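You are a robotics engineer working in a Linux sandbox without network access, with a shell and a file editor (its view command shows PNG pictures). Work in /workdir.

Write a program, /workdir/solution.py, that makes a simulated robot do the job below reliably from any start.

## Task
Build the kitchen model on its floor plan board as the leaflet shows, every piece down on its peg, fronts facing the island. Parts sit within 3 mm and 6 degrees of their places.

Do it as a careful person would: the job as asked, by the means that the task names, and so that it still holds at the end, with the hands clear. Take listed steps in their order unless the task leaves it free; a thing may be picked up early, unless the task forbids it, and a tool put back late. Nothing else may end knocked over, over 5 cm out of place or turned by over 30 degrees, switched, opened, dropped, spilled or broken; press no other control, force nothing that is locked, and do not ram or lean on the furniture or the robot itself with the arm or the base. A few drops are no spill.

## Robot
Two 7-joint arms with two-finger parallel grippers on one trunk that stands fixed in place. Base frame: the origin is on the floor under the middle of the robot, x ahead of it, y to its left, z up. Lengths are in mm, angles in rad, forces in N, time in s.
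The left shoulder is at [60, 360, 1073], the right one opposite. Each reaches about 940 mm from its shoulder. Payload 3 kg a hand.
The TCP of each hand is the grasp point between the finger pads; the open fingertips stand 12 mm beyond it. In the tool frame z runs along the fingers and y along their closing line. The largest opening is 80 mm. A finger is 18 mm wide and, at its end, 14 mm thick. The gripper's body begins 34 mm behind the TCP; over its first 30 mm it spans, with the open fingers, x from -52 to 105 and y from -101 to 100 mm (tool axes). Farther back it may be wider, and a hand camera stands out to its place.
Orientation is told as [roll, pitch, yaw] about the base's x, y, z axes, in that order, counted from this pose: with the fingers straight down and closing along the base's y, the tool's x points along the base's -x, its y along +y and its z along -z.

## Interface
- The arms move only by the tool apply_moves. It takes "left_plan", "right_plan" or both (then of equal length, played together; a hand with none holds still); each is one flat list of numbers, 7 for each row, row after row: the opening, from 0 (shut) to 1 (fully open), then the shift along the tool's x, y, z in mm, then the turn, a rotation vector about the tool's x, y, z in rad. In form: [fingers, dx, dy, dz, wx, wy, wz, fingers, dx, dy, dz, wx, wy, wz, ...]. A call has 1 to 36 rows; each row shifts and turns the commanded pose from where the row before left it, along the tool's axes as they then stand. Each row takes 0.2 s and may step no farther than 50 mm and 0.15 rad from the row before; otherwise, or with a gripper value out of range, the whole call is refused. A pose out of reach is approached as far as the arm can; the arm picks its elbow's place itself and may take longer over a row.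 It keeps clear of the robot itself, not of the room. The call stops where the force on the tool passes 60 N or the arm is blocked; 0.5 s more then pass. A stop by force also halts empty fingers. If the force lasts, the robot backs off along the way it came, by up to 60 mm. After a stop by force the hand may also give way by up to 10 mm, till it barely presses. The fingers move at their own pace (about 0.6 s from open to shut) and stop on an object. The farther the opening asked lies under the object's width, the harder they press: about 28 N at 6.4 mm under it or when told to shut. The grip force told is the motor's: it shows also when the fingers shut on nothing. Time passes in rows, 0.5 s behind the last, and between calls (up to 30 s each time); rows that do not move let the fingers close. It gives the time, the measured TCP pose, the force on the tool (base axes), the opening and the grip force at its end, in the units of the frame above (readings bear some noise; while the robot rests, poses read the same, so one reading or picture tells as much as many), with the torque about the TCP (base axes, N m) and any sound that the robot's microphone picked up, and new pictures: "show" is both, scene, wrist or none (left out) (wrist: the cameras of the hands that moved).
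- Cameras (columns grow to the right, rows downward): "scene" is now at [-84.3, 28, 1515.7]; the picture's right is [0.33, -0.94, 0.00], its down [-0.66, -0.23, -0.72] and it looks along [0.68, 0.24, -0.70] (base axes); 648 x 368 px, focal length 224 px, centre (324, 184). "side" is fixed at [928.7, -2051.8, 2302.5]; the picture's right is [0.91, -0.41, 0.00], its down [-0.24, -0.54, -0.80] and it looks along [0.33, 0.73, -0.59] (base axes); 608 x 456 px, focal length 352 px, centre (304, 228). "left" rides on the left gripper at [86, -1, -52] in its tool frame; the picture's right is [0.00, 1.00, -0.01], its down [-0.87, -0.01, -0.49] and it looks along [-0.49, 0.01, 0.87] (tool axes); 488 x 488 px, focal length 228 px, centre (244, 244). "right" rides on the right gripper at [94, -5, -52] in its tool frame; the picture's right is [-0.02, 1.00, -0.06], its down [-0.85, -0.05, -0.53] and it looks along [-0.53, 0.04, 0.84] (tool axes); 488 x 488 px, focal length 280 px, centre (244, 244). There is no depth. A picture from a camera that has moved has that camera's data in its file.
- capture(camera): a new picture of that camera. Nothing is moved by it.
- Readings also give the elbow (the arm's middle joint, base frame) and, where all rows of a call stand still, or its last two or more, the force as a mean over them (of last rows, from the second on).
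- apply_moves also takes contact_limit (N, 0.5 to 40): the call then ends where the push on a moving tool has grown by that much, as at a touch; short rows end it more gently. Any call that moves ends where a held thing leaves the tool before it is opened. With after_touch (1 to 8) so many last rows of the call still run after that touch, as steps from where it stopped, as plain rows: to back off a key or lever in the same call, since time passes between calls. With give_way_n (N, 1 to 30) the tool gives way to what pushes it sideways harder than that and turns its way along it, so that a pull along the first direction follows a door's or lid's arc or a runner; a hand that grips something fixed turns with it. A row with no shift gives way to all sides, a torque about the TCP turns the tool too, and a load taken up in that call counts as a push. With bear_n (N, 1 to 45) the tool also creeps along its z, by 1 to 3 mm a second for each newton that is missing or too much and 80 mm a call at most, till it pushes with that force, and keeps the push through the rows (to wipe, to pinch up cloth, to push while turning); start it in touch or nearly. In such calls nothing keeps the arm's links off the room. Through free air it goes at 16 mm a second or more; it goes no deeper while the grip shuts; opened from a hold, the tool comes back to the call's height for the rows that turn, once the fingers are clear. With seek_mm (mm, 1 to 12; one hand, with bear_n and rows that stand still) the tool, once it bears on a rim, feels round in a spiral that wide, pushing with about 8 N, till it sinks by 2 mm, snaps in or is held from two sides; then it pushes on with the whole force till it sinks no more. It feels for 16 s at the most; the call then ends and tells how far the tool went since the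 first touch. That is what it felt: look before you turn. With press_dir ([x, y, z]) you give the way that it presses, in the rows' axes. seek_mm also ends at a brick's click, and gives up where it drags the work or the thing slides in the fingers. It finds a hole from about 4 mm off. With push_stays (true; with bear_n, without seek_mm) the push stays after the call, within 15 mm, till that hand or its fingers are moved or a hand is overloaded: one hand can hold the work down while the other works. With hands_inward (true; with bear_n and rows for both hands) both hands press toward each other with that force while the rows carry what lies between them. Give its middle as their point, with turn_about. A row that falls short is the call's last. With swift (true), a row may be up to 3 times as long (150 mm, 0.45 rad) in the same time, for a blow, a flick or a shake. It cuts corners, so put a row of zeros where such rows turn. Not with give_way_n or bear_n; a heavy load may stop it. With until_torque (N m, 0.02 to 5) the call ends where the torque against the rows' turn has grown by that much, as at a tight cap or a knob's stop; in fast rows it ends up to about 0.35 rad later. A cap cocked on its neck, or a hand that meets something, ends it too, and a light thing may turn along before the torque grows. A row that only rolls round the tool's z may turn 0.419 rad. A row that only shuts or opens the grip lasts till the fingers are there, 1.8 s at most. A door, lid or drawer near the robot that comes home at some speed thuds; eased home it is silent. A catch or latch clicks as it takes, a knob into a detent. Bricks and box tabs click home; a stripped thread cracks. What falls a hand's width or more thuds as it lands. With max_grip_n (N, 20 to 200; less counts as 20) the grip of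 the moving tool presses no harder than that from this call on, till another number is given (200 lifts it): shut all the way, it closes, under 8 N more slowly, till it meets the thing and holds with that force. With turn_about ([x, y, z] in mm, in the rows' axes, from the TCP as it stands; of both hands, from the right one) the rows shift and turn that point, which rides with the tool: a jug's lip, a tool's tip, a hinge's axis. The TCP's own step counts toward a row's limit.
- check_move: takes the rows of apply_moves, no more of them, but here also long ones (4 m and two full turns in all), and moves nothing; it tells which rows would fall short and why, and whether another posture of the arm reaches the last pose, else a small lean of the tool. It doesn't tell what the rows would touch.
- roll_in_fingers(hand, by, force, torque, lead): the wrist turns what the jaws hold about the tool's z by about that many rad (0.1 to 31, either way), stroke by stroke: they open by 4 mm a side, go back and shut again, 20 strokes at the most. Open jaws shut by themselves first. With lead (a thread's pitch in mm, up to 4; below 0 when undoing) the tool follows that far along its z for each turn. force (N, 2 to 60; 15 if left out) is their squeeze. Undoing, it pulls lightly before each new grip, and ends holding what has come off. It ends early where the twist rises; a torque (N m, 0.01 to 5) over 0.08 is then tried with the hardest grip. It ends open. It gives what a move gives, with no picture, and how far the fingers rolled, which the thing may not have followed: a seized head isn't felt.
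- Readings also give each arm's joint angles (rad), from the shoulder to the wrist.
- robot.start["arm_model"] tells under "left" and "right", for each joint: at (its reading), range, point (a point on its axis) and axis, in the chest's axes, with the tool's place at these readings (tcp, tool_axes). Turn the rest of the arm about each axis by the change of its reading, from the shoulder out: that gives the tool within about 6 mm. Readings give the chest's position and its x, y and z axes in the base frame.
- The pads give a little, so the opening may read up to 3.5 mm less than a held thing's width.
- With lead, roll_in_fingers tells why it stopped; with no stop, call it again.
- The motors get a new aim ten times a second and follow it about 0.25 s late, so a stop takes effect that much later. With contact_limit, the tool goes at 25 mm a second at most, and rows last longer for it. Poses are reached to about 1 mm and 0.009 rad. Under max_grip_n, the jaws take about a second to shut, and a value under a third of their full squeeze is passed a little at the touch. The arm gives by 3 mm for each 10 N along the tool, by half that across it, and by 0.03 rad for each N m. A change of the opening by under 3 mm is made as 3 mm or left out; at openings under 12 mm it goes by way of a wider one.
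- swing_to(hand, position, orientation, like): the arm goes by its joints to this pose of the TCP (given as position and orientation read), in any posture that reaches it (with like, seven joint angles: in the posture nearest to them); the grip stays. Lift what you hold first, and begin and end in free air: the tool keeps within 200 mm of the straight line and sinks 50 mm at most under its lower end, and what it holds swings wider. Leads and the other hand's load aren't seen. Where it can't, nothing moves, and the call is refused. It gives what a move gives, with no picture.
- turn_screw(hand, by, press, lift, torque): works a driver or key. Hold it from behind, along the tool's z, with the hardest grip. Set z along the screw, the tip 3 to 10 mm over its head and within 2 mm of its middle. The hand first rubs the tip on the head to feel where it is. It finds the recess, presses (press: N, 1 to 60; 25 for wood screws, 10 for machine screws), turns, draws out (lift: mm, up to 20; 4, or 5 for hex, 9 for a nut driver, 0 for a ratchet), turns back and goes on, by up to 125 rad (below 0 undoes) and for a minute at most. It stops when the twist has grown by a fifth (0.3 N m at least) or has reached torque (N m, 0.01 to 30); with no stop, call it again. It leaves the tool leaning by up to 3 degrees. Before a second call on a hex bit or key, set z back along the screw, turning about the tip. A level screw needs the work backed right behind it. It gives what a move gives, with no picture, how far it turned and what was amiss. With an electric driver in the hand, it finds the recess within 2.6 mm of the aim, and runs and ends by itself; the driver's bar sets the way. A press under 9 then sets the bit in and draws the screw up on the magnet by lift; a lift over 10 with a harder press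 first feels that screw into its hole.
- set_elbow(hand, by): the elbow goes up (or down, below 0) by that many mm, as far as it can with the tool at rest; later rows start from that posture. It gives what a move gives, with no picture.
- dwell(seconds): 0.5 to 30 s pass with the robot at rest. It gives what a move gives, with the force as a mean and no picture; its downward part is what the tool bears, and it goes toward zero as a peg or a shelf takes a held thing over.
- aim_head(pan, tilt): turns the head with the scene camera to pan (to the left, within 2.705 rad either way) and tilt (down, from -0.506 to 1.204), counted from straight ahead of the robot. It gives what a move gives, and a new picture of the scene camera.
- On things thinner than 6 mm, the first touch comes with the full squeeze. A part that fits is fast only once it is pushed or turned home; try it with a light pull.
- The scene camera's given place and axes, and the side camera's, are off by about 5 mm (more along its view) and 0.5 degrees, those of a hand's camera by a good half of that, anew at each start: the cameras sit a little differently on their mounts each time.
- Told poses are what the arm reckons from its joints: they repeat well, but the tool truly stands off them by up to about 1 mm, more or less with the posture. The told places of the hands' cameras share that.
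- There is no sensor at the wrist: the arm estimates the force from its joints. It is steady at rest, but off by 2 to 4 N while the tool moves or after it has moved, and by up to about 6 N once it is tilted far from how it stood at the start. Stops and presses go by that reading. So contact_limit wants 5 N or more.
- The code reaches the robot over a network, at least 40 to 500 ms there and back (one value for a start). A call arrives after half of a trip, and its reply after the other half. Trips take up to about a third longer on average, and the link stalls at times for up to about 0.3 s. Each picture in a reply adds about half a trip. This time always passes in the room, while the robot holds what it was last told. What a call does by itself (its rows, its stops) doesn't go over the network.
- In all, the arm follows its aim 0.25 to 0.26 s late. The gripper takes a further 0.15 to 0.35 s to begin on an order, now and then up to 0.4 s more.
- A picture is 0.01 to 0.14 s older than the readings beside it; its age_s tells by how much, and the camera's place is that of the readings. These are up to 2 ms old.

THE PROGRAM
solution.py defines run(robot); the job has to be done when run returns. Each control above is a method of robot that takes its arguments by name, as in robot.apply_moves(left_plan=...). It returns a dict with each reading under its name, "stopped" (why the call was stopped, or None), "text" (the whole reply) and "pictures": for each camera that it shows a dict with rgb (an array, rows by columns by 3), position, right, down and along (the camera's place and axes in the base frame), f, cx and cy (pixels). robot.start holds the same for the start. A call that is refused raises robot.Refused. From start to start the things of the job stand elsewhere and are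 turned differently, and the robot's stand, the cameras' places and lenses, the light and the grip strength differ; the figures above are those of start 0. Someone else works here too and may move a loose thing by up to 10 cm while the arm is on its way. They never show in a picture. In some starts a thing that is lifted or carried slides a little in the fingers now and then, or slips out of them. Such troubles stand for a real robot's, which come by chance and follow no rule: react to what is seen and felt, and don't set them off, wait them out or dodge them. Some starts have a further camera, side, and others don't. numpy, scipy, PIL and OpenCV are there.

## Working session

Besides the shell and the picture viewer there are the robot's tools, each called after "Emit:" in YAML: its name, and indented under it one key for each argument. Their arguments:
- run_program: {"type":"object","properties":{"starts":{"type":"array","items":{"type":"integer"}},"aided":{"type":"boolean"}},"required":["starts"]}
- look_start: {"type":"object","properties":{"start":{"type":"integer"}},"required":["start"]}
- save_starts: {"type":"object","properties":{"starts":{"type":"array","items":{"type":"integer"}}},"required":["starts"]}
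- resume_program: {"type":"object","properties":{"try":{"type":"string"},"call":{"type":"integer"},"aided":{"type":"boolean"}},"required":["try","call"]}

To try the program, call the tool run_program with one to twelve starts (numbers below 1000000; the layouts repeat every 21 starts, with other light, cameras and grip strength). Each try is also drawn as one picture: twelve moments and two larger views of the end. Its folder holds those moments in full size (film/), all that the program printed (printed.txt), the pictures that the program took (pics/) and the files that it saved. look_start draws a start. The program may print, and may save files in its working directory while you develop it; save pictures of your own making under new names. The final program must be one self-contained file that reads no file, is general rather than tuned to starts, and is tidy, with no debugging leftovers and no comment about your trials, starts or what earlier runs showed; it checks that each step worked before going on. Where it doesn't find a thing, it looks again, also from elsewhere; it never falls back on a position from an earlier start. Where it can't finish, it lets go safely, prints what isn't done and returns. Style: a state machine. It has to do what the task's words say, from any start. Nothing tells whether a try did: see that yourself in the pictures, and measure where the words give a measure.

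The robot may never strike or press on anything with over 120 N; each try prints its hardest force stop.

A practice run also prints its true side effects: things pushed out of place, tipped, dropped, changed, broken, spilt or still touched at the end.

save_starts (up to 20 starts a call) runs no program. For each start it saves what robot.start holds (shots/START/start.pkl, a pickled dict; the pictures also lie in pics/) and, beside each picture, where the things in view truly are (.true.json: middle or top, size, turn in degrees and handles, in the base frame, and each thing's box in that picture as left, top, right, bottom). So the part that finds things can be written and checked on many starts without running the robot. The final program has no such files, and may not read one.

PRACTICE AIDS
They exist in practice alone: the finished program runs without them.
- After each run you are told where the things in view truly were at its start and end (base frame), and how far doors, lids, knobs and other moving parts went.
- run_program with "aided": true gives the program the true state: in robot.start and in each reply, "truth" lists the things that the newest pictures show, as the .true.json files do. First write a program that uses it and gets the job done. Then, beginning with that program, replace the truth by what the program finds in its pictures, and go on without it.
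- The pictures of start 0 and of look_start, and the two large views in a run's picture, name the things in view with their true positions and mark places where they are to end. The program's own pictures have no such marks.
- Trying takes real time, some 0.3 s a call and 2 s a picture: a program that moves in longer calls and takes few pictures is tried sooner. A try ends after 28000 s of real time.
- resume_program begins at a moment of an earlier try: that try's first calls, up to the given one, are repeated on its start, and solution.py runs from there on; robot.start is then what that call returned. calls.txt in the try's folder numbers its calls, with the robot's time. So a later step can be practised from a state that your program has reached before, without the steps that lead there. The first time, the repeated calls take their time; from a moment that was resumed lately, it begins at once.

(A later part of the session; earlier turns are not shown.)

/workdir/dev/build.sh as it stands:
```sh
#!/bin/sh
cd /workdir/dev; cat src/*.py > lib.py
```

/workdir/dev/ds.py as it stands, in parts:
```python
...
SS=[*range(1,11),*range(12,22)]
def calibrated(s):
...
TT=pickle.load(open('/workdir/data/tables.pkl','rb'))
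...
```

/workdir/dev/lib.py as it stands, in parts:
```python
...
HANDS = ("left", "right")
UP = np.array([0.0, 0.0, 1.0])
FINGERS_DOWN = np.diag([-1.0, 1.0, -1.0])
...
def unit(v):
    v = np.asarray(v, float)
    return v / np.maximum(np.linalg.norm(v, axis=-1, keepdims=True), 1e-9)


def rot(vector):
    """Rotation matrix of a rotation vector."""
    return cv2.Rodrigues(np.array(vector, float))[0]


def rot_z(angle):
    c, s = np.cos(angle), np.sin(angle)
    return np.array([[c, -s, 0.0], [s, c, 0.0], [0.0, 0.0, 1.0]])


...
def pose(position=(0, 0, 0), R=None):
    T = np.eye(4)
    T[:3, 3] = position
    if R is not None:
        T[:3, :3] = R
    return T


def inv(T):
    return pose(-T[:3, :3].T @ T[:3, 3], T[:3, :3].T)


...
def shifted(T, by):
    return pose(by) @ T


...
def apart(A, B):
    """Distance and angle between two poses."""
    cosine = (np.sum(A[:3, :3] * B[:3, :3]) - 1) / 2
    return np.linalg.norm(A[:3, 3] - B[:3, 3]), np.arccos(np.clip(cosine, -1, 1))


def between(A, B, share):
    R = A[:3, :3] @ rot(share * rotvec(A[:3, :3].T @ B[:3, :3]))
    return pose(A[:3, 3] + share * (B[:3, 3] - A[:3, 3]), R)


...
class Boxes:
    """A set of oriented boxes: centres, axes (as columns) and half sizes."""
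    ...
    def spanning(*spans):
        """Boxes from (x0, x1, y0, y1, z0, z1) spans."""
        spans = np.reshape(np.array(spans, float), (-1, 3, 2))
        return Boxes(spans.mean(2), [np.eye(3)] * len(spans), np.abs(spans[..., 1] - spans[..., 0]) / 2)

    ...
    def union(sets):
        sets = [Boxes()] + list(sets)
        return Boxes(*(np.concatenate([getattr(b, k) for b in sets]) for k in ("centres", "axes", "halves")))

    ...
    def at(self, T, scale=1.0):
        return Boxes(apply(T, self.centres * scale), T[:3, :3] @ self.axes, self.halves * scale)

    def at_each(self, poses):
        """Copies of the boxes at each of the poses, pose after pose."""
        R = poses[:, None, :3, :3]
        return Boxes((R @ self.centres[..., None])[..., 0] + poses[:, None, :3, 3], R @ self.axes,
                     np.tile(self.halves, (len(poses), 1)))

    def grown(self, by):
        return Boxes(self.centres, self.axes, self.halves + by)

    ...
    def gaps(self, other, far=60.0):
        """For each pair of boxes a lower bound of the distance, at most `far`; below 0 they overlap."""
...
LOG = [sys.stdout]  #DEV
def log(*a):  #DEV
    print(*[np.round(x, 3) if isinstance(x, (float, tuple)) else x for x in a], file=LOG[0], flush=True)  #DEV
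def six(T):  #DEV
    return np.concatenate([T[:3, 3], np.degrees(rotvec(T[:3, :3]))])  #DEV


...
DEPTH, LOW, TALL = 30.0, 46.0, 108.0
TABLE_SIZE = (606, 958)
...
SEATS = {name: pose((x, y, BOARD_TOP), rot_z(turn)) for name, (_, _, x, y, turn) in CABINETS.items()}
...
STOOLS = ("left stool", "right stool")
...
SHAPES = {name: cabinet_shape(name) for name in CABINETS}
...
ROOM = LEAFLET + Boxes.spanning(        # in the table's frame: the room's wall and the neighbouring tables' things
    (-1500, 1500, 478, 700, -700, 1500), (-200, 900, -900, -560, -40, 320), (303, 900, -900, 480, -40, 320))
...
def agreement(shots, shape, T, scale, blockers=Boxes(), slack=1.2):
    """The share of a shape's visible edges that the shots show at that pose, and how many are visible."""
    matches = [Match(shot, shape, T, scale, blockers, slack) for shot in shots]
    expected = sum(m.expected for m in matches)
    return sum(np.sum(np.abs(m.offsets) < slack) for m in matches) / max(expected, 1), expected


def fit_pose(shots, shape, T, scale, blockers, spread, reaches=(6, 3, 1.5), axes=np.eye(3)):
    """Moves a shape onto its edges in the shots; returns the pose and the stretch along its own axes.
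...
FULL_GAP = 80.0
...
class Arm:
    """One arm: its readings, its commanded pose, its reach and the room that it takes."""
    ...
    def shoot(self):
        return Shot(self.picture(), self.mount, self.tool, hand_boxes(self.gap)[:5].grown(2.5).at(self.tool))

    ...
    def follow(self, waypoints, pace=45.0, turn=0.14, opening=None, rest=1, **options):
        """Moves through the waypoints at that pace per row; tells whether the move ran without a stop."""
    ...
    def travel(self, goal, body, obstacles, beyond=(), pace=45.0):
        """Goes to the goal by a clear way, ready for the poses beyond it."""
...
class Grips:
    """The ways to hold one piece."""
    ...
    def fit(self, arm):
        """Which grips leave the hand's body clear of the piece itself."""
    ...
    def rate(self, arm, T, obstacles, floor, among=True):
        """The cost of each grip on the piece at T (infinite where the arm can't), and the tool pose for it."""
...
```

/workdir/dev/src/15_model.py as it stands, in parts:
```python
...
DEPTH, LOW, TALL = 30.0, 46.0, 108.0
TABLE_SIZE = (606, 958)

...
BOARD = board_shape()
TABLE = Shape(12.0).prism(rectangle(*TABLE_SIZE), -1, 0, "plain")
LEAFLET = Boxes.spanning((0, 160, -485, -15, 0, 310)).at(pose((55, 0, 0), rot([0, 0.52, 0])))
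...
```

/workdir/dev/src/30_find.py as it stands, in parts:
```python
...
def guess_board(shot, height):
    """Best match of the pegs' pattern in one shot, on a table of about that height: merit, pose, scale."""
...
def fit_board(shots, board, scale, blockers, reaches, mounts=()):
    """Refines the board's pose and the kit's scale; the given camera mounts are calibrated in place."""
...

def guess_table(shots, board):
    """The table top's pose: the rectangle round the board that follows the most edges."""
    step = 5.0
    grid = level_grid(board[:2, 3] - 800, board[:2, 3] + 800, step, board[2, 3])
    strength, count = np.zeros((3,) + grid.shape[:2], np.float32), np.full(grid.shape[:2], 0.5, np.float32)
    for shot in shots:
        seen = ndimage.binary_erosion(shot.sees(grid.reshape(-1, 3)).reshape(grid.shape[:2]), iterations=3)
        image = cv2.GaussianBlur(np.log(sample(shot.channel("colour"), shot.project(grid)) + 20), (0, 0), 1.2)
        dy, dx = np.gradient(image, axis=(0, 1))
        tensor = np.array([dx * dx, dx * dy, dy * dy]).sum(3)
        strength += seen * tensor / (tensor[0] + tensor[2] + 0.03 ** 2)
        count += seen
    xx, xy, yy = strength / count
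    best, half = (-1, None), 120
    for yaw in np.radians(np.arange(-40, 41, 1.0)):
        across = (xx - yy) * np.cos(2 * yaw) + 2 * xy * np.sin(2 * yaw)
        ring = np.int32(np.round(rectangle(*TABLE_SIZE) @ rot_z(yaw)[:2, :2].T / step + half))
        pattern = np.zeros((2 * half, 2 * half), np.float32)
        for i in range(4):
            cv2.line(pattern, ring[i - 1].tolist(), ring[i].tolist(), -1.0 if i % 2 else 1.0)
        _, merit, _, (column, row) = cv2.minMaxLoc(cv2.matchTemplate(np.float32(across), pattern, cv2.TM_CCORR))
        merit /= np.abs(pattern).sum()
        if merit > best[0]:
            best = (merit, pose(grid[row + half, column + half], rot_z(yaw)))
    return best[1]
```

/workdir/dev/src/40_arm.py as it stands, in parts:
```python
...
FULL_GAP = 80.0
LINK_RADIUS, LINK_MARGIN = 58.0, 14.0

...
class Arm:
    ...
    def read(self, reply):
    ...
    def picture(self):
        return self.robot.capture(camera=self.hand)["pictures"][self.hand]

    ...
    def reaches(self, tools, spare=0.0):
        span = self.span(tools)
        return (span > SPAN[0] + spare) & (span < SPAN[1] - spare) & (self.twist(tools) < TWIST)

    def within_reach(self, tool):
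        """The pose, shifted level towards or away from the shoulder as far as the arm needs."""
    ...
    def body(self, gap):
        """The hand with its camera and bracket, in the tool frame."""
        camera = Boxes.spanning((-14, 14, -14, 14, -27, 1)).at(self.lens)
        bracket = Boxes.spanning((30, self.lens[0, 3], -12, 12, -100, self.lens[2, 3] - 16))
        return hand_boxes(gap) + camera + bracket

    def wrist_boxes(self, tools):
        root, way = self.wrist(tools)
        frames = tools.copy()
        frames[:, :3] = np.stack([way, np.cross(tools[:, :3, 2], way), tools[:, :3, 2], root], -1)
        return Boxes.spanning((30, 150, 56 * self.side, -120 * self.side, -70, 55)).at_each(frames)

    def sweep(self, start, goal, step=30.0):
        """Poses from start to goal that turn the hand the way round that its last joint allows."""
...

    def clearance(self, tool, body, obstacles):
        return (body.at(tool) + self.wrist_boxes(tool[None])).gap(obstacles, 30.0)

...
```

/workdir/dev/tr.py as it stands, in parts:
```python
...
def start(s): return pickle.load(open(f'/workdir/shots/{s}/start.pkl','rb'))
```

```bash
cd /workdir/dev; python3 - <<'EOF'
s=open('src/40_arm.py').read()
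a=s.index('    def clearance(')
s=s[:a]+'''    def clearances(self, tools, body, obstacles, far=24.0):
        """How far the hand, with what it holds, and the wrist stay from the obstacles at each pose."""
        hand = body.at_each(tools).gaps(obstacles, far).reshape(len(tools), len(body) * len(obstacles))
        return np.hstack([hand, self.wrist_boxes(tools).gaps(obstacles, far)]).min(1, initial=far)

    def route(self, start, goal, body, obstacles, margin=14.0):
        """The lowest way from start to goal that keeps the body clear, or None."""
        ends = np.array([start, goal])
        rooms = self.clearances(ends, body, obstacles)
        floor = max(start[2, 3], goal[2, 3])
        for rise, pull in DETOURS:
            corners = [shifted(end, (floor + rise - end[2, 3]) * UP) for end in ends]
            if pull:
                corners[1:1] = [shifted(corner, pull * unit([-1, -0.5 * self.side, 0])) for corner in corners]
            corners = [start] + [self.within_reach(corner) for corner in corners] + [goal]
            way = [self.within_reach(tool) for a, b in zip(corners, corners[1:])
                   if max(apart(a, b)) > 0.01 for tool in self.sweep(a, b, 42.0)][:-1] + [goal]
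            tools = np.array(way + [between(a, b, 0.5) for a, b in zip([start] + way, way)])
            away = np.linalg.norm(tools[:, None, :3, 3] - ends[:, :3, 3], axis=2)
            aside = (np.linalg.norm(tools[:, None, :2, 3] - ends[:, :2, 3], axis=2)
                     + 70 * np.linalg.norm(tools[:, None, :3, :3] - ends[:, :3, :3], axis=(2, 3)))
            need = np.minimum(margin, (rooms - 1.5 + 0.4 * aside + 0.2 * np.maximum(away - 130, 0)).min(1))
            if np.all(self.clearances(tools, body, obstacles, margin) >= need):
                return way
        return None

    def viewpoints(self, point, turns, distances, body, obstacles):
        """Clear poses with one of these orientations from which the camera has the point in its picture."""
        rays = unit([[u, v, 1] for u in (-0.35, 0, 0.35) for v in (-0.45, -0.15, 0.12)]) @ self.lens[:3, :3].T
        tools = np.array([pose(point - R @ (distance * ray + self.lens[:3, 3]), R)
                          for R in turns for distance in distances for ray in rays])
        tools = tools[self.reaches(tools, 8) & (tools[:, 0, 3] > 250)]
        return tools[self.clearances(tools, body, obstacles) > 18]
'''
s=s.replace('''LINK_RADIUS,''','''DETOURS = ((0, 0), (15, 0), (30, 0), (50, 0), (70, 0), (95, 0), (120, 0), (145, 0), (30, 90), (80, 90), (140, 90),
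           (80, 180), (140, 180), (220, 0), (220, 120), (320, 0), (400, 100))     # up, and back towards the robot
LINK_RADIUS,''',1)
open('src/40_arm.py','w').write(s)

s=open('src/30_find.py').read()
s=s.replace('''def guess_table(''','''def find_board(shots):
    """The board in pictures from afar, tried at several heights: agreement, pose and scale."""
    (_, guess, size), shot = max(((guess_board(shot, USUAL_HEIGHT), shot) for shot in shots), key=lambda g: g[0][0])
    fits = []
    for factor in np.linspace(0.9, 1.1, 9):
        board = pose(shot.eye + factor * (guess[:3, 3] - shot.eye), guess[:3, :3])
        board, scale = fit_board(shots, board, size * factor, Boxes(), (6, 4, 3))
        fits.append((agreement(shots, BOARD, board, scale, slack=1.5)[0], board, scale))
    return max(fits, key=lambda fit: fit[0])


def guess_table(''')
open('src/30_find.py','w').write(s)
s=open('src/15_model.py').read()
s=s.replace("TABLE_SIZE = (606, 958)","TABLE_SIZE, USUAL_HEIGHT = (606, 958), 740.0")
open('src/15_model.py','w').write(s)
EOF
sh build.sh; cat > t4.py <<'EOF'
from ds import *
for s in SS:
    d=calibrated(s);sc=d['scale'];B=d['board']
    for m in d['mounts'].values(): m[:]=0
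    t=time.time();sh=d['shots'][:4]
    ag,b,c=find_board(sh)
    b2,c2=fit_board(sh,b,c,Boxes(),(4,3,2,1.5),list(d['mounts'].values()))
    T=guess_table(sh,b2);T,_=fit_pose(sh,TABLE,T,1,LEAFLET.at(T),[20,20,0,0,0,.05],(6,4,3))
    print(s,round(ag,2),six(inv(B)@b),round(c/sc,3),round(agreement(sh,BOARD,b2,c2)[0],2),six(inv(B)@b2)[2],six(inv(TT[s])@T),round(time.time()-t,1))
EOF
python3 t4.py
```

```text
1 0.33 [ 1.44  4.52 -0.68  0.    0.    0.03] 0.993 0.33 -4.665684847159014 [-1.7  -4.61 -4.67  0.    0.    0.45] 1.9
2 0.33 [-4.47  0.3  -0.59  0.    0.   -0.96] 0.99 0.3 -13.11330208218817 [ -3.8   -8.2  -13.11   0.     0.    -0.52] 1.9
3 0.59 [-1.33 -0.91  6.55  0.    0.   -0.14] 0.995 0.59 1.1368325679637792 [-0.06 -2.28  1.14  0.    0.   -0.38] 1.8
4 0.71 [-0.23 -4.74  7.82  0.    0.   -0.22] 0.988 0.79 3.4672384227642397 [0.74 8.15 3.47 0.   0.   0.47] 1.8
5 0.56 [-0.01  0.58  8.28  0.    0.    0.25] 0.981 0.61 9.067137201349624 [-10.34   2.63   9.07   0.     0.     0.22] 1.9
6 0.56 [ 0.31 -2.14  2.95  0.    0.   -0.2 ] 1.0 0.81 0.6619100720155302 [-1.65  0.35  0.66  0.    0.    0.01] 1.8
7 0.77 [ 3.14 -5.96 -6.88  0.    0.   -0.12] 1.01 0.81 -4.819108752951365 [ 1.99 -3.91 -4.82  0.    0.   -0.57] 1.8
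8 0.61 [-0.76  1.41  3.48  0.    0.    0.22] 0.989 0.6 -0.9450484637111458 [-0.44 -2.16 -0.95  0.    0.   -0.2 ] 1.8
9 0.79 [-3.22 -1.07 -1.71  0.    0.    0.15] 0.998 0.81 2.8781718652420523 [0.32 0.85 2.88 0.   0.   0.36] 1.8
10 0.68 [-2.63 -2.44  7.67  0.    0.   -0.37] 0.979 0.87 -0.5265265392959009 [-2.26 -1.4  -0.53  0.    0.   -0.26] 1.8
12 0.72 [ 0.89  3.9  -0.31  0.    0.   -0.33] 1.0 0.94 -0.9247787181152489 [-1.65  3.24 -0.92  0.    0.   -0.23] 1.8
13 0.63 [-1.41 -0.68 -1.21  0.    0.    0.16] 1.0 0.63 -1.3103458120413052 [-1.69  0.71 -1.31  0.    0.   -0.  ] 1.8
14 0.7 [-2.67  3.82 -2.42  0.    0.    0.14] 1.012 0.69 -1.940843856992501 [ 0.76 -3.1  -1.94  0.    0.   -0.19] 1.7
15 0.85 [ 0.19 -1.53  8.88  0.    0.   -0.03] 1.004 0.87 4.202000389491786 [ 0.98 -1.23  4.2   0.    0.   -0.16] 1.7
16 0.9 [-1.35  3.58 -1.36  0.    0.   -0.07] 1.006 0.91 -3.6224723185783887 [-0.09 -4.7  -3.62  0.    0.   -0.31] 1.7
17 0.87 [ 1.33  0.83  2.59  0.    0.   -0.15] 0.997 0.91 -0.03253558548419733 [-12.62   1.65  -0.03   0.     0.     0.03] 1.8
18 0.51 [-2.38 -6.24 12.55  0.    0.   -0.38] 0.988 0.54 6.530571437936715 [-4.73  4.13  6.53  0.    0.   -0.39] 1.7
19 0.56 [ 0.53  0.21 -2.28  0.    0.   -0.99] 0.998 0.6 -2.2933864778332236 [-0.39  6.01 -2.29  0.    0.   -0.17] 1.7
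20 0.66 [ 2.73 -2.55  9.97  0.    0.   -0.34] 0.997 0.68 2.1204904806569402 [ 0.01 -0.39  2.12  0.    0.   -0.57] 1.8
21 0.56 [-2.81 -2.3   7.23  0.    0.   -0.68] 0.972 0.59 -0.7624284407363575 [-1.55 -0.28 -0.76  0.    0.   -0.27] 1.8
```

```bash
cd /workdir/dev; cat > src/60_scene.py <<'EOF'


# ---------------------------------------------------------------- what is where

class Scene:
    """The table, the board and the pieces, as last seen."""

    def __init__(self, table, board, scale):
        self.table, self.board, self.scale = table, board, scale
        self.poses = {}

    @property
    def floor(self):
        return self.board[2, 3]

    def seat(self, name):
        return self.board @ pose(SEATS[name][:3, 3] * self.scale, SEATS[name][:3, :3])

    def boxes(self, name, T=None):
        return SHAPES[name].boxes.at(self.poses[name] if T is None else T, self.scale)

    def pieces(self, *without):
        return Boxes.union(self.boxes(name) for name in self.poses if name not in without)

    def things(self, *without):
        """All that stands on or around the table."""
        return ROOM.at(self.table) + BOARD.boxes.at(self.board, self.scale) + self.pieces(*without)

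    def top(self, height=0.0):
        """The table top, with a layer of that height on it."""
        x, y = np.array(TABLE_SIZE) / 2
        return Boxes.spanning((-x, x, -y, y, -40, height)).at(shifted(self.table, (self.floor - self.table[2, 3]) * UP))
EOF
cat > src/70_job.py <<'EOF'


# ---------------------------------------------------------------- the job

class Job:
    def __init__(self, robot):
        self.robot = robot
        self.arms = [Arm(robot, hand) for hand in HANDS]
        self.mounts = [arm.mount for arm in self.arms]
        self.scene, self.shots, self.surveyed = None, [], False

    def other(self, arm):
        return self.arms[arm is self.arms[0]]

    def headroom(self):
        """What an empty hand keeps clear of when it only looks: anything that a piece could fill."""
        return self.scene.things() + self.scene.top(TALL * self.scene.scale)

    def park(self, arm):
        home = pose((300, arm.side * 340, 1330), FINGERS_DOWN)
        if apart(arm.aim, home)[0] > 5:
            arm.travel(home, arm.body(arm.opening), self.scene.things() + self.scene.top())

    def overview(self):
        for arm in self.arms:
            arm.follow([shifted(arm.aim, (1140 - arm.aim[2, 3]) * UP), pose((380, arm.side * 330, 1140), FINGERS_DOWN)],
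                       opening=FULL_GAP)
        for arm, views in zip(self.arms, (((380, 330, 0, 0.15), (520, 330, -0.7, 0)),
                                          ((380, -100, 0, 0.15), (560, -120, 0.7, 0)))):
            for x, y, heading, lean in views:
                arm.follow(arm.sweep(arm.aim, pose((x, y, 1140), rot_z(heading) @ rot([0, lean, 0]) @ FINGERS_DOWN), 45))
                self.shots.append(arm.shoot())
        merit, board, scale = find_board(self.shots)
        table = guess_table(self.shots, board)
        table, _ = fit_pose(self.shots, TABLE, table, 1, LEAFLET.at(table), [20, 20, 0, 0, 0, 0.05], (6, 4, 3))
        self.scene = Scene(table, board, scale)
        log("overview", merit, six(board), scale, six(table))  #DEV

    def calibrate(self):
        scene, close = self.scene, []
        for arm in self.arms[::-1]:
            self.park(self.other(arm))
            body, out = arm.body(FULL_GAP), scene.board[:3, 3] - arm.shoulder
            azimuth = np.arctan2(out[1], out[0])
            for heading, pitch, roll in ((0, 0, 0), (0, -0.55, 0), (1.3, -0.45, 0), (0, 0, 0.45), (0, 0.25, -0.4),
                                         (-1.4, -0.45, 0), (-2.8, -0.35, 0)):
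                turns = [rot_z(azimuth) @ rot([roll * arm.side, pitch - more, 0]) @ rot_z(heading * arm.side)
                         @ FINGERS_DOWN for more in (0, 0.2, 0.4)]
                views = arm.viewpoints(scene.board[:3, 3], turns, (270, 310, 360, 420), body, self.headroom())
                for view in views[:2]:
                    try:
                        arm.travel(view, body, self.headroom())
                    except NoWay as trouble:
                        log(trouble)  #DEV
                        continue
                    close.append(arm.shoot())
                    break
                log("cal", arm.hand, heading, pitch, roll, len(views), arm.joints)  #DEV
        scene.board, scene.scale = fit_board(close, scene.board, scene.scale, Boxes(), (8, 6, 4))
        self.shots += close
        scene.board, scene.scale = fit_board(self.shots, scene.board, scene.scale, Boxes(), (5, 4, 3, 2, 1.5, 1.5),
                                             self.mounts)
        log("calibrated", agreement(close, BOARD, scene.board, scene.scale), six(scene.board), scene.scale, self.mounts)  #DEV
EOF
cat > exp1.py <<'EOF'
NAMES={"corner block":"corner","narrow cabinet block":"narrow cabinet","drawer block":"drawers","dishwasher block":"dishwasher","sink block":"sink","wide cabinet block":"wide cabinet","microwave block":"microwave","fridge block":"fridge","oven block":"oven","pantry block":"pantry","cupboard wall block":"wall","island block":"island","model island slab":"slab","hob block":"hob","model bowl piece":"bowl","model stool piece":"stool","peg rest":"rest","floor plan board":"board"}
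def tpose(t): return pose((t['centre'][0],t['centre'][1],t['foot_top_z'][0]),rot_z(np.radians(t['yaw'])))
class Spy:
    def __init__(s,r): s.r=r;s.T={};s.pics=[];s.stools=[];s.note(r.start)
    def note(s,rep):
        for t in rep.get('truth',[]):
            n=NAMES.get(t['name'])
            if n=='stool':
                k=[i for i,c in enumerate(s.stools) if np.linalg.norm(np.array(c)-t['centre'])<25]
                if not k and len(s.stools)<2: s.stools.append(t['centre']);k=[len(s.stools)-1]
                n=STOOLS[k[0]] if k else 'stool3'
            if n: s.T[n]=t
    def __getattr__(s,k):
        v=getattr(s.r,k)
        if k in('start','Refused'): return v
        def f(**kw):
            rep=v(**kw);s.note(rep);return rep
        return f
    def show(s,n): t=s.T.get(n);return t and (n,t['centre'],t['yaw'],t['tilt'],t['foot_top_z']).__repr__()
SAVED=[]
def snap(arm,tag):
    sh=arm.shoot();SAVED.append((tag,sh));return sh
def dump(j):
    for _,sh in SAVED: sh._channels={}
    f=lambda sh:dict(rgb=sh.rgb,told=sh.told,f=sh.f,centre=sh.centre,mount=sh.mount,tool=sh.tool,blockers=sh.blockers.__dict__)
    pickle.dump(dict(shots=[('cal',f(s)) for s in j.shots]+[(t,f(s)) for t,s in SAVED],board=j.scene.board,scale=j.scene.scale,table=j.scene.table),open('log.pkl','wb'))
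def setup(robot):
    LOG[0]=open('log.txt','w')
    spy=Spy(robot);j=Job(spy);j.overview();j.calibrate();S=j.scene
    log(spy.show('board'),spy.T['board']['size'])
    for n,t in spy.T.items():
        if n in SHAPES: S.poses[n]=tpose(t)@pose((0,7*S.scale*(n=='wall'),0))
    return spy,j,S
def first(a): return a.text.split('\n')[0][:150]
def pick(spy,j,n,seat=None):
    S=j.scene;G=Grips(n,S.scale);ob=S.things(n);best=None
    seat=S.seat(n) if seat is None else seat
    for a in j.arms:
        F,tf=G.rate(a,seat,ob,S.floor);K,tk=G.rate(a,S.poses[n],ob,S.floor);i=np.argmin(F+K)
        if best is None or (F+K)[i]<best[0]: best=((F+K)[i],a,i,tk[i],tf[i])
    c,a,i,tk,tf=best;g=G.poses[i];w=G.widths[i]
    log('pick',n,c,a.hand,six(g),w)
    if not np.isfinite(c): return None
    j.park(j.other(a));a.follow([],opening=w+14,rest=3)
    a.travel(shifted(tk,45*UP),a.body(w+14),S.things()+S.top(),[tk])
    sh=snap(a,n+' over');T0=tk@inv(g);T0[2,3]=S.floor
    T,_=fit_pose([sh],SHAPES[n],T0,S.scale,S.pieces(n),[3,3,0,0,0,.05*(len(G.alike)<3)])
    log('refit',six(inv(T0)@T),agreement([sh],SHAPES[n],T,S.scale,S.pieces(n)),spy.show(n))
    tk=T@g;a.follow([shifted(tk,30*UP),tk],contact_limit=8)
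    log('down',six(inv(tk)@a.tool),a.force,first(a))
    snap(a,n+' down')
    a.follow([],opening=0);log('closed',a.gap,w,a.force,a.reply[a.hand+'_grip_force'],first(a))
    held=inv(g)
    def inhand(tag):
        sh=snap(a,n+' '+tag)
        T,_=fit_pose([sh],SHAPES[n],a.tool@held,S.scale,Boxes(),[3,.7,3,.01,.08,.01],axes=a.tool[:3,:3])
        log(tag,six(inv(a.tool)@T@g),agreement([sh],SHAPES[n],T,S.scale),spy.show(n));return sh,T
    inhand('gripped')
    a.follow([shifted(a.aim,25*UP)],10);log(first(a));inhand('lifted')
    return a,g,w,tf,inhand
def run(robot):
    spy,j,S=setup(robot)
    try:
      for n,offs in (('corner',[(0,0),(1,0),(2,0),(3,0),(-1,0),(-2,0),(-3,0),(0,1),(0,2),(0,3),(0,-1),(0,-2),(0,-3),(0,0)]),('fridge',[(0,0),(2,0),(-2,0),(0,2),(0,-2),(0,0)]),('island',[(0,0)]),('slab',[(0,0)]),('bowl',[(0,0)]),('hob',[(0,0)]),('left stool',[(0,0)])):
        if n not in S.poses: continue
        r=pick(spy,j,n)
        if not r: continue
        a,g,w,tf,inhand=r
        a.travel(shifted(tf,14*UP),a.body(w)+SHAPES[n].boxes.at(inv(g),S.scale),S.things(n)+S.top(),[tf],30)
        sh,T=inhand('hover')
        B,_=fit_pose([sh],BOARD,S.board,S.scale,S.pieces(n)+S.boxes(n,T).grown(1),[3,3,1,0,0,.02],(4,2,1.5))
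        log('board',six(inv(S.board)@B),agreement([sh],BOARD,B,S.scale,S.pieces(n)+S.boxes(n,T).grown(1)))
        for o in offs:
            t=shifted(tf,S.board[:3,:3]@[*o,0])
            a.follow([shifted(a.aim,(tf[2,3]+12-a.aim[2,3])*UP),shifted(t,10*UP)],10);f0=a.force;e0=S.board[:3,:3].T@(a.tool[:3,3]-tf[:3,3])
            a.follow([shifted(t,-4*UP)],2,contact_limit=6)
            log('off',o,e0,'->',S.board[:3,:3].T@(a.tool[:3,3]-tf[:3,3]),six(inv(tf)@a.tool)[3:],a.force-f0,first(a))
        inhand('seated')
        a.follow([],opening=w+8,rest=3);a.follow([shifted(a.aim,45*UP)],15);snap(a,n+' released')
        log(spy.show(n),'seat',six(S.seat(n)),spy.show('board'))
        S.poses[n]=S.seat(n)
    finally: dump(j)
EOF
sh build.sh; cat lib.py exp1.py > ../solution.py
```

```text
(no output)
```

Emit:
run_program:
  starts: [17,10]
  aided: true

```text
start 17: the program ran to its end; ended at 274 s after 199 calls; force stops 0; side effects: none; picture: runs/010_start17/film.png
truly, at the start (base frame, mm): floor plan board middle [528.0, 21.0, 743.0], turned -84.0 degrees; corner block middle [363.0, -263.0, 752.0], turned 1.0 degrees; narrow cabinet block middle [388.0, 18.0, 752.0], turned 37.0 degrees; drawer block middle [591.0, -360.0, 752.0], turned -139.0 degrees; dishwasher block middle [403.0, -217.0, 752.0], turned 110.0 degrees; sink block middle [441.0, -371.0, 752.0], turned 175.0 degrees; wide cabinet block middle [395.0, -137.0, 752.0], turned -165.0 degrees; microwave block middle [452.0, 297.0, 781.0], turned 38.0 degrees; fridge block middle [797.0, 288.0, 781.0], turned 43.0 degrees; oven block middle [777.0, 380.0, 781.0], turned 167.0 degrees; pantry block middle [737.0, 57.0, 781.0], turned 176.0 degrees; cupboard wall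 block middle [729.0, 187.0, 781.0], turned -54.0 degrees; island block middle [559.0, 348.0, 751.0], turned 132.0 degrees; model island slab middle [589.0, -236.0, 738.0], turned -64.0 degrees; hob block middle [507.0, -292.0, 734.0], turned -136.0 degrees; model bowl piece middle [413.0, -308.0, 737.0], turned 156.0 degrees
truly, at the end (base frame, mm): floor plan board middle [528.0, 21.0, 743.0], turned -84.0 degrees; corner block middle [581.0, 127.0, 763.0], turned 96.0 degrees; narrow cabinet block middle [388.0, 18.0, 752.0], turned 37.0 degrees; drawer block middle [591.0, -360.0, 752.0], turned -139.0 degrees; dishwasher block middle [403.0, -217.0, 752.0], turned 110.0 degrees; sink block middle [441.0, -371.0, 752.0], turned 175.0 degrees; wide cabinet block middle [395.0, -137.0, 752.0], turned -165.0 degrees; microwave block middle [452.0, 297.0, 781.0], turned 38.0 degrees; fridge block middle [595.0, -4.0, 793.0], turned -84.0 degrees; oven block middle [777.0, 380.0, 781.0], turned 167.0 degrees; pantry block middle [737.0, 57.0, 781.0], turned 176.0 degrees; cupboard wall block middle [729.0, 187.0, 781.0], turned -54.0 degrees; island block middle [514.0, 8.0, 762.0], turned -84.0 degrees; model island slab middle [589.0, -236.0, 738.0], turned -64.0 degrees; hob block middle [513.0, 9.0, 779.0], turned 96.0 degrees; model bowl piece middle [496.0, 7.0, 789.0], turned -156.0 degrees

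start 10: the program ran to its end; ended at 339 s after 251 calls; force stops 0; side effects: none; picture: runs/010_start10/film.png
truly, at the start (base frame, mm): floor plan board middle [583.0, 103.0, 759.0], turned -84.0 degrees; corner block middle [519.0, 461.0, 767.0], turned 105.0 degrees; narrow cabinet block middle [417.0, 90.0, 767.0], turned -109.0 degrees; drawer block middle [424.0, 453.0, 767.0], turned -144.0 degrees; dishwasher block middle [461.0, -177.0, 767.0], turned 179.0 degrees; sink block middle [425.0, -254.0, 767.0], turned -99.0 degrees; wide cabinet block middle [428.0, -30.0, 767.0], turned 100.0 degrees; microwave block middle [746.0, 260.0, 796.0], turned 95.0 degrees; fridge block middle [761.0, 353.0, 796.0], turned 85.0 degrees; oven block middle [518.0, 318.0, 796.0], turned 72.0 degrees; pantry block middle [395.0, 215.0, 796.0], turned 69.0 degrees; cupboard wall block middle [399.0, 529.0, 796.0], turned 147.0 degrees; island block middle [565.0, -233.0, 766.0], turned 35.0 degrees; model island slab middle [396.0, -167.0, 753.0], turned 87.0 degrees; hob block middle [533.0, -85.0, 750.0], turned 154.0 degrees; model stool piece middle [605.0, -317.0, 763.0], turned 173.0 degrees
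truly, at the end (base frame, mm): floor plan board middle [583.0, 103.0, 759.0], turned -84.0 degrees; corner block middle [637.0, 208.0, 778.0], turned 96.0 degrees; narrow cabinet block middle [417.0, 90.0, 767.0], turned -109.0 degrees; drawer block middle [424.0, 453.0, 767.0], turned -144.0 degrees; dishwasher block middle [461.0, -177.0, 767.0], turned 179.0 degrees; sink block middle [425.0, -254.0, 767.0], turned -99.0 degrees; wide cabinet block middle [397.0, -91.0, 767.0], turned 99.0 degrees; microwave block middle [746.0, 260.0, 796.0], turned 95.0 degrees; fridge block middle [651.0, 77.0, 807.0], turned -84.0 degrees; oven block middle [518.0, 318.0, 796.0], turned 72.0 degrees; pantry block middle [395.0, 215.0, 796.0], turned 69.0 degrees; cupboard wall block middle [399.0, 529.0, 796.0], turned 147.0 degrees; island block middle [570.0, 91.0, 777.0], turned -84.0 degrees; model island slab middle [566.0, 90.0, 798.0], turned -84.0 degrees; hob block middle [580.0, 94.0, 807.0], turned -82.0 degrees; model bowl piece middle [554.0, 89.0, 808.0], turned -175.0 degrees
```

```bash
cd /workdir; cut -c1-210 runs/010_start10/log.txt | sed 's/stopped in row/row/; s/  */ /g' | grep -v "^cal "
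```

```text
overview 0.676 [580.65 105.15 752.67 0. 0. -84.54] 0.919 [645.34 121.51 752.67 0. 0. 3.71]
calibrated [ 0.92 10041. ] [583.11 102.94 745.75 0. 0. -84.35] 0.939 [array([ 1.69, -0.37, -3.5 , 0. , 0. , -0. ]), array([-1.43, 5.54, 5.44, 0.01, -0. , 0.01])]
('board', [583.0, 103.0, 759.0], -84.0, 0, [745.0, 772.0]) [253.0, 197.0, 26.0]
pick corner 0.335 left [ 0. 0. 24.59 127.28 127.28 -0. ] 30.036
swing left [-0.54 0.31 1.13 2.49 -0.88 0.42 -1.94] [-0.79 0.17 1.38 2.52 -0.72 0.31 -2.05] [0.61 0.01] t: 77.5
swing left [-0.21 0.22 0.81 2.51 -0.68 0.35 -2.08] [-0.35 0.04 0.97 2.55 -0.37 0.24 -2.3 ] [0.28 0. ] t: 79.0
swing left [ 0.13 0.12 0.49 2.54 -0.48 0.29 -2.22] [-0.1 0.03 0.72 2.55 -0.33 0.24 -2.33] [0.22 0. ] t: 80.5
swing left [ 0.46 0.02 0.17 2.56 -0.28 0.23 -2.36] [ 0.23 0.02 0.4 2.56 -0.3 0.23 -2.35] [0.45 0. ] t: 82.2
refit [-0.03 -0.63 0. 0. 0. -0.02] [ 1. 50.] ('corner', [519.0, 461.0, 767.0], 105.0, 0, [745.0, 789.0])
down [ 0.76 -0.04 -0.46 0.23 0.11 0.08] [-0.7 -0.3 0. ] t: 92.1
closed 30.0 30.036 [-0.7 -0.4 -0.2] 65.6 t: 93.3
gripped [-1.09 -0.64 0.87 -0.2 1.05 0.07] [ 0.72 50. ] ('corner', [519.0, 461.0, 767.0], 105.0, 0, [745.0, 789.0])
t: 94.8
lifted [-1.15 -0.91 1.27 -0.28 1.22 0. ] [ 0.74 50. ] ('corner', [520.0, 461.0, 792.0], 105.0, 0, [771.0, 814.0])
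hover [-1.18 -0.81 0.84 -0.16 1.2 -0.02] [ 0.62 50. ] ('corner', [637.0, 209.0, 792.0], 95.0, 0, [770.0, 814.0])
board [ 0.36 0.02 -0.26 0. 0. 0.03] [ 0.87 342. ]
off [0 0] [-0.45 -0.35 9.9 ] -> [-0.66 -0.43 0.3 ] [-0. 0.11 0.15] [-0.6 -0.3 0.7] t: 102.7
off [1 0] [ 0.66 -0.26 10.4 ] -> [0.61 0.25 6. ] [0. 0. 0.15] [ 1.2 -0.4 0.2] t: 105.6
off [2 0] [ 2.93 0.32 10. ] -> [2.79 0.94 6.7 ] [0. 0. 0.15] [-0.1 -0.7 1. ] t: 108.2
off [3 0] [ 2.43 -0.64 10.3 ] -> [ 2.48 -0.14 7. ] [ 0. 0.11 -0.3 ] [-1.5 -0.2 0.6] t: 110.8
off [-1 0] [-0.7 -0.83 9.6 ] -> [-0.64 -0.23 0.2 ] [-0. 0.11 0.15] [0.5 0.5 0.8] t: 114.0
off [-2 0] [-1.88 -0.51 9.9 ] -> [-1.38 -0.56 5.9 ] [ 0.11 -0.17 -0.25] [ 1. -3.8 0.4] t: 116.9
off [-3 0] [-4.33 0.03 9.5 ] -> [-3.34 0.94 6.8 ] [-0.11 -0.17 0.27] [-1. 1.1 0.6] t: 119.5
off [0 1] [-0.68 0.38 10.3 ] -> [-0.55 -0.34 0.4 ] [-0. -0.11 -0.25] [0.3 0.5 0. ] t: 122.8
off [0 2] [-0.02 2.02 9.4 ] -> [0.22 2.4 6.7 ] [-0.12 -0.23 -0.25] [-0.1 -0.3 0.8] t: 125.7
off [0 3] [ 0.12 2.41 10.2 ] -> [0.27 2.89 6.8 ] [-0. 0.29 0.27] [-0.2 -0.2 0.1] t: 128.3
off [ 0 -1] [-0.81 -0.92 9.8 ] -> [-0.04 -0.29 0.2 ] [ 0. -0.23 0.27] [ 0.1 1.4 -0.6] t: 131.8
off [ 0 -2] [-0.3 -1.87 9.7 ] -> [-0. -0.9 -0. ] [ 0. -0.17 0.04] [-1.6 0.5 1.8] t: 135.2
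off [ 0 -3] [ 0.09 -4.02 10.1 ] -> [ 0.28 -3.14 6.7 ] [0.11 0.29 0.15] [-1.9 1. 0.3] t: 138.1
off [0 0] [-0.47 -1.55 10.1 ] -> [ 0.22 -0.62 0.1 ] [-0. -0.17 -0.36] [ 0.6 -0.2 -0.1] t: 141.4
seated [-0.81 -0.28 0.47 -0.15 1.3 0.07] [ 0.74 50. ] ('corner', [637.0, 208.0, 778.0], 96.0, 0, [757.0, 800.0])
('corner', [637.0, 208.0, 778.0], 96.0, 0, [757.0, 800.0]) seat [637.29 208.28 757.01 0. 0. -84.35] ('board', [583.0, 103.0, 759.0], -84.0, 0, [745.0, 772.0])
pick fridge 0.454 left [ 0. 0. 84.37 127.28 127.28 -0. ] 48.808
refit [-0.7 -0.02 0. 0. 0. -0.71] [ 0.97 126. ] ('fridge', [761.0, 353.0, 796.0], 85.0, 0, [745.0, 847.0])
down [-0.28 0.63 -0.58 -0.12 -0.17 -0.33] [ 0. -0.8 0.1] t: 151.1
closed 48.8 48.808 [ 0.2 0.1 -0.5] 65.6 t: 152.8
gripped [-0.07 -0.63 0.99 -0.29 0.4 0.03] [ 0.85 126. ] ('fridge', [761.0, 353.0, 796.0], 84.0, 0, [745.0, 847.0])
t: 154.3
lifted [-0.25 -0.34 0.4 -0.16 0.32 0.03] [ 0.81 126. ] ('fridge', [761.0, 353.0, 821.0], 84.0, 0, [770.0, 872.0])
hover [-0.93 -0.54 0.75 0.08 1.65 0.13] [ 0.56 126. ] ('fridge', [651.0, 78.0, 821.0], -84.0, 0, [770.0, 872.0])
board [-0.64 -0.31 -0.21 0. 0. -0.02] [ 0.83 480. ]
off [0 0] [-0.5 -0.19 9.92] -> [ 0.11 -0.05 0.42] [-0. -0.23 -0.17] [ 0.4 1. -0.7] t: 166.6
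off [2 0] [2.03 0.06 9.92] -> [2.55 0.21 6.52] [ 0.06 -0.11 -0.17] [ 1. -0.8 1.5] t: 169.4
off [-2 0] [-2.37 -0.81 10.02] -> [-2.33 -0.31 6.72] [0.11 0.29 0.35] [-0.6 1.1 1.6] t: 172.0
off [0 2] [-0.01 1.77 10.32] -> [0.03 2.17 6.72] [-0. -0.06 -0.17] [-0.1 -0.8 0.3] t: 174.7
off [ 0 -2] [-0.45 -1.7 10.02] -> [-0.61 -1.29 0.32] [ 0. 0.17 -0.17] [1.3 0.6 1.8] t: 178.0
off [0 0] [ 0.28 -0.37 10.12] -> [-0.02 -0.34 0.32] [ 0. 0.11 -0.17] [-0.7 -0.2 1.8] t: 181.5
seated [-0.25 -0.51 0.85 -0.13 0.22 0.06] [ 0.56 126. ] ('fridge', [650.0, 77.0, 807.0], -84.0, 0, [757.0, 858.0])
('fridge', [651.0, 77.0, 807.0], -84.0, 0, [757.0, 858.0]) seat [650.24 77.52 757.01 0. 0. -84.35] ('board', [583.0, 103.0, 759.0], -84.0, 0, [745.0, 772.0])
pick island 3.516 left [ 30.74 0. 47.26 127.28 -127.28 0. ] 9.856
refit [ 0.46 -0.24 0. 0. -0. -0.67] [ 0.98 108. ] ('island', [565.0, -233.0, 766.0], 35.0, 0, [745.0, 786.0])
down [ 0.18 -0.97 0.01 0.06 -0. -0.15] [-0.4 -0.6 -1.3] t: 193.6
closed 8.1 9.856 [-0.5 -0.6 -1.3] 66.3 t: 194.9
gripped [-1.06 -0.15 0.52 -0.16 0.08 0.06] [ 1. 78.] ('island', [564.0, -234.0, 766.0], 35.0, 0, [745.0, 786.0])
t: 196.4
lifted [-1.1 -0.43 0.45 -0.19 0.07 0.11] [ 0.99 78. ] ('island', [564.0, -234.0, 790.0], 35.0, 0, [770.0, 810.0])
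hover [-0.95 -0.39 0.41 -0.15 -0.09 0.11] [ 0.84 77. ] ('island', [569.0, 90.0, 790.0], -85.0, 0, [770.0, 811.0])
board [-0.52 -0.53 -0.18 0. 0. -0.01] [ 0.87 412. ]
off [0 0] [-0.25 -0.39 9.83] -> [-0.49 0.23 0.13] [-0.11 0.11 0.06] [-0.1 -0.5 1.2] t: 204.5
seated [-0.88 -0.26 0.52 -0.04 -0.14 0.24] [ 1. 78.] ('island', [569.0, 90.0, 777.0], -84.0, 0, [757.0, 797.0])
('island', [569.0, 90.0, 777.0], -84.0, 0, [757.0, 797.0]) seat [569.75 90.3 757.01 0. 0. -84.35] ('board', [583.0, 103.0, 759.0], -84.0, 0, [745.0, 772.0])
pick slab 4.33 right [ 0. 13.61 22.86 127.28 127.28 -0. ] 32.852
swing right [-0.92 -1.08 0.33 2.08 0.36 2.08 -0.58] [-0.87 -1.02 0.37 2.09 0.35 2.01 -0.52] [0.62 0. ] t: 219.7
swing right [-0.59 -1.01 0.22 2.1 0.24 2.01 -0.36] [-0.54 -0.93 0.27 2.11 0.23 1.94 -0.3 ] [0.62 0. ] t: 221.0
swing right [-0.27 -0.94 0.12 2.11 0.13 1.95 -0.15] [-0.25 -0.88 0.15 2.12 0.12 1.9 -0.12] [0.37 0. ] t: 222.3
swing right [ 0.06 -0.87 0.01 2.12 0.01 1.88 0.07] [ 0.04 -0.87 0.02 2.13 0.01 1.88 0.06] [0.46 0. ] t: 223.5
refit [-0.2 -1.39 0. 0. 0. -0.98] [ 0.61 64. ] ('slab', [396.0, -167.0, 753.0], 87.0, 0, [745.0, 760.0])
down [0.3 0. 0.21 0. 0. 0.03] [-0.1 0.5 -0.6] t: 230.6
closed 32.2 32.852 [-0.1 0.3 -0.6] 66.4 t: 231.9
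gripped [-0.06 0.1 -0.66 0.02 1.24 -0.03] [ 0.48 42. ] ('slab', [396.0, -167.0, 753.0], 86.0, 0, [745.0, 760.0])
t: 233.4
lifted [-0.17 -0.09 -0.68 0.02 1.09 -0. ] [ 0.48 42. ] ('slab', [397.0, -168.0, 777.0], 86.0, 0, [770.0, 785.0])
hover [-1.4 0.01 1.46 0.12 0.62 -0.11] [ 0.57 40. ] ('slab', [566.0, 91.0, 811.0], -84.0, 2, [803.0, 819.0])
board [ 0.88 0.66 0.66 0. 0. -0.01] [ 0.86 394. ]
off [0 0] [0.14 0.27 9.8 ] -> [0.04 0.28 0.8 ] [-0. 0.11 0.18] [-0.8 1.1 0.4] t: 243.7
seated [-2.46 -0.21 1.67 -0.04 0.79 0.04] [ 0.5 42. ] ('slab', [566.0, 91.0, 798.0], -84.0, 2, [790.0, 806.0])
('slab', [566.0, 91.0, 798.0], -84.0, 0, [791.0, 805.0]) seat [566.48 89.97 791.74 0. 0. -84.35] ('board', [583.0, 103.0, 759.0], -84.0, 0, [745.0, 772.0])
pick bowl 2.54 left [ 0. 0. 15.82 127.28 127.28 -0. ] 16.895
swing right [ 0.26 0.84 0.58 1.61 -0.53 0.95 -2.24] [ 0.23 0.78 0.59 1.62 -0.52 0.9 -2.23] [0.33 0.01] t: 248.2
swing right [ 0.49 0.76 0.29 1.62 -0.26 0.89 -2.38] [ 0.45 0.71 0.32 1.63 -0.27 0.85 -2.37] [0.64 0.01] t: 249.4
swing right [ 0.72 0.68 -0.01 1.64 0. 0.82 -2.53] [ 0.68 0.68 0.04 1.64 -0.03 0.83 -2.51] [0.59 0.01] t: 250.6
swing left [-0.78 -1.03 0.31 2.09 0.31 2.03 -0.47] [-0.73 -0.98 0.33 2.1 0.3 1.97 -0.42] [0.3 0. ] t: 262.8
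swing left [-0.41 -0.95 0.18 2.11 0.18 1.96 -0.23] [-0.38 -0.9 0.2 2.12 0.17 1.91 -0.2 ] [0.28 0. ] t: 264.2
swing left [-0.03 -0.87 0.06 2.12 0.04 1.88 0.02] [-0.04 -0.87 0.05 2.12 0.04 1.89 0.01] [0.44 0. ] t: 265.5
refit [-0.44 -0.62 0. 0. 0. 0. ] [ 0.5 36. ] ('bowl', [381.0, 14.0, 753.0], 118.0, 0, [746.0, 760.0])
down [ 0.52 0.01 -0.43 0.11 0.11 0.01] [-0.6 -0.4 0.3] t: 273.8
closed 15.0 16.895 [-0.5 -0.4 0.5] 66.1 t: 274.9
gripped [-1.58 -0.53 1.39 -0. 2.84 0. ] [ 0.73 11. ] ('bowl', [380.0, 14.0, 753.0], 118.0, 0, [746.0, 760.0])
t: 276.4
lifted [-1.42 -0.55 1.59 0.03 0.11 0. ] [ 0.73 11. ] ('bowl', [380.0, 14.0, 778.0], 118.0, 0, [770.0, 785.0])
hover [-0.14 -0.64 0.43 0.01 -0.01 0. ] [ 0.64 11. ] ('bowl', [554.0, 89.0, 822.0], -175.0, 0, [815.0, 829.0])
board [0.27 0.18 0.04 0. 0. 0.02] [ 0.83 305. ]
off [0 0] [-0.32 -0.18 10.49] -> [-0.19 0.11 -0.01] [-0.06 0.11 0.17] [ 0.1 0. -0.1] t: 283.4
seated [-1.67 -0.55 1.82 0.01 0.02 0. ] [ 0.73 11. ] ('bowl', [554.0, 89.0, 808.0], -175.0, 0, [801.0, 815.0])
('bowl', [554.0, 89.0, 808.0], -175.0, 0, [801.0, 815.0]) seat [554.61 88.8 801.6 0. 0. -84.35] ('board', [583.0, 103.0, 759.0], -84.0, 0, [745.0, 772.0])
pick hob 3.8 right [ 0. 0. 13. 127.28 127.28 -0. ] 46.931
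refit [-0.23 -1.18 0. 0. 0. -0.27] [ 0.94 124. ] ('hob', [533.0, -85.0, 750.0], 154.0, 0, [746.0, 754.0])
down [-1.77 0.56 0.75 0.11 -0.17 -0.56] [-0.4 0.1 0.4] t: 301.0
closed 45.9 46.931 [ 0.6 -0.8 0.1] 66.1 t: 302.9
gripped [ 1.47 0.1 -0.67 -0.18 0.53 0.05] [ 0.77 104. ] ('hob', [532.0, -84.0, 750.0], 154.0, 0, [746.0, 754.0])
t: 304.4
lifted [ 1.13 -0.06 -0.66 -0.31 0.49 0.16] [ 0.83 102. ] ('hob', [532.0, -84.0, 775.0], 154.0, 0, [771.0, 779.0])
hover [-2.48 -0.02 1.07 0.41 2.75 -0.21] [ 0.33 92. ] ('hob', [580.0, 93.0, 817.0], -84.0, 1, [813.0, 822.0])
board [ 0.55 -0.05 0.2 0. 0. -0.06] [ 0.88 360. ]
off [0 0] [-1.97 -0.73 9.3 ] -> [-1.54 -0.47 5.8 ] [ 0.23 0.17 -0.17] [ 1.3 -1.1 -0.1] t: 312.2
seated [-2.93 -0.33 1.19 0.05 2.62 0.01] [ 0.22 92. ] ('hob', [580.0, 94.0, 809.0], -84.0, 1, [805.0, 814.0])
('hob', [580.0, 94.0, 807.0], -82.0, 6, [801.0, 814.0]) seat [580.02 91.31 801.6 0. 0. -84.35] ('board', [583.0, 103.0, 759.0], -84.0, 0, [745.0, 772.0])
pick left stool 1.014 right [ 0. 0. 42.1 127.28 127.28 -0. ] 18.772
refit [0.31 0.13 0. 0. 0. 0. ] [ 0.75 52. ] ('left stool', [605.0, -317.0, 763.0], 173.0, 0, [745.0, 781.0])
down [-0.89 0.02 -0.85 -0. 0. -0.4 ] [-0.4 -1.4 1.6] t: 324.1
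closed 16.5 18.772 [ 0.2 -1.3 0.3] 65.8 t: 325.4
gripped [ 0.51 -0.21 1.36 0. 0.12 -0. ] [ 0.74 43. ] ('left stool', [605.0, -317.0, 763.0], 173.0, 0, [745.0, 781.0])
t: 327.0
lifted [ 0.29 -0.22 1.15 -0.11 0.19 -0.01] [ 0.79 43. ] ('left stool', [605.0, -317.0, 763.0], 173.0, 0, [745.0, 781.0])
hover [ 4.64 -0.11 1.13 0. -4.25 -0. ] [ 0.42 43. ] ('left stool', [605.0, -317.0, 763.0], 173.0, 0, [745.0, 781.0])
board [-0.1 0.53 -0.18 0. 0. -0.1 ] [ 0.79 183. ]
off [0 0] [-0.98 -0.1 10.39] -> [-0.69 -0.23 9.49] [-0.11 0.12 -0.48] [ 1.3 0. -1. ] t: 335.8
seated [ 3.27 0.02 1.33 0.3 -2.46 0.02] [ 0.37 43. ] ('left stool', [605.0, -317.0, 763.0], 173.0, 0, [745.0, 781.0])
('left stool', [605.0, -317.0, 763.0], 173.0, 0, [745.0, 781.0]) seat [515.5 104.73 757.01 0. 0. -84.35] ('board', [583.0, 103.0, 759.0], -84.0, 0, [745.0, 772.0])
```

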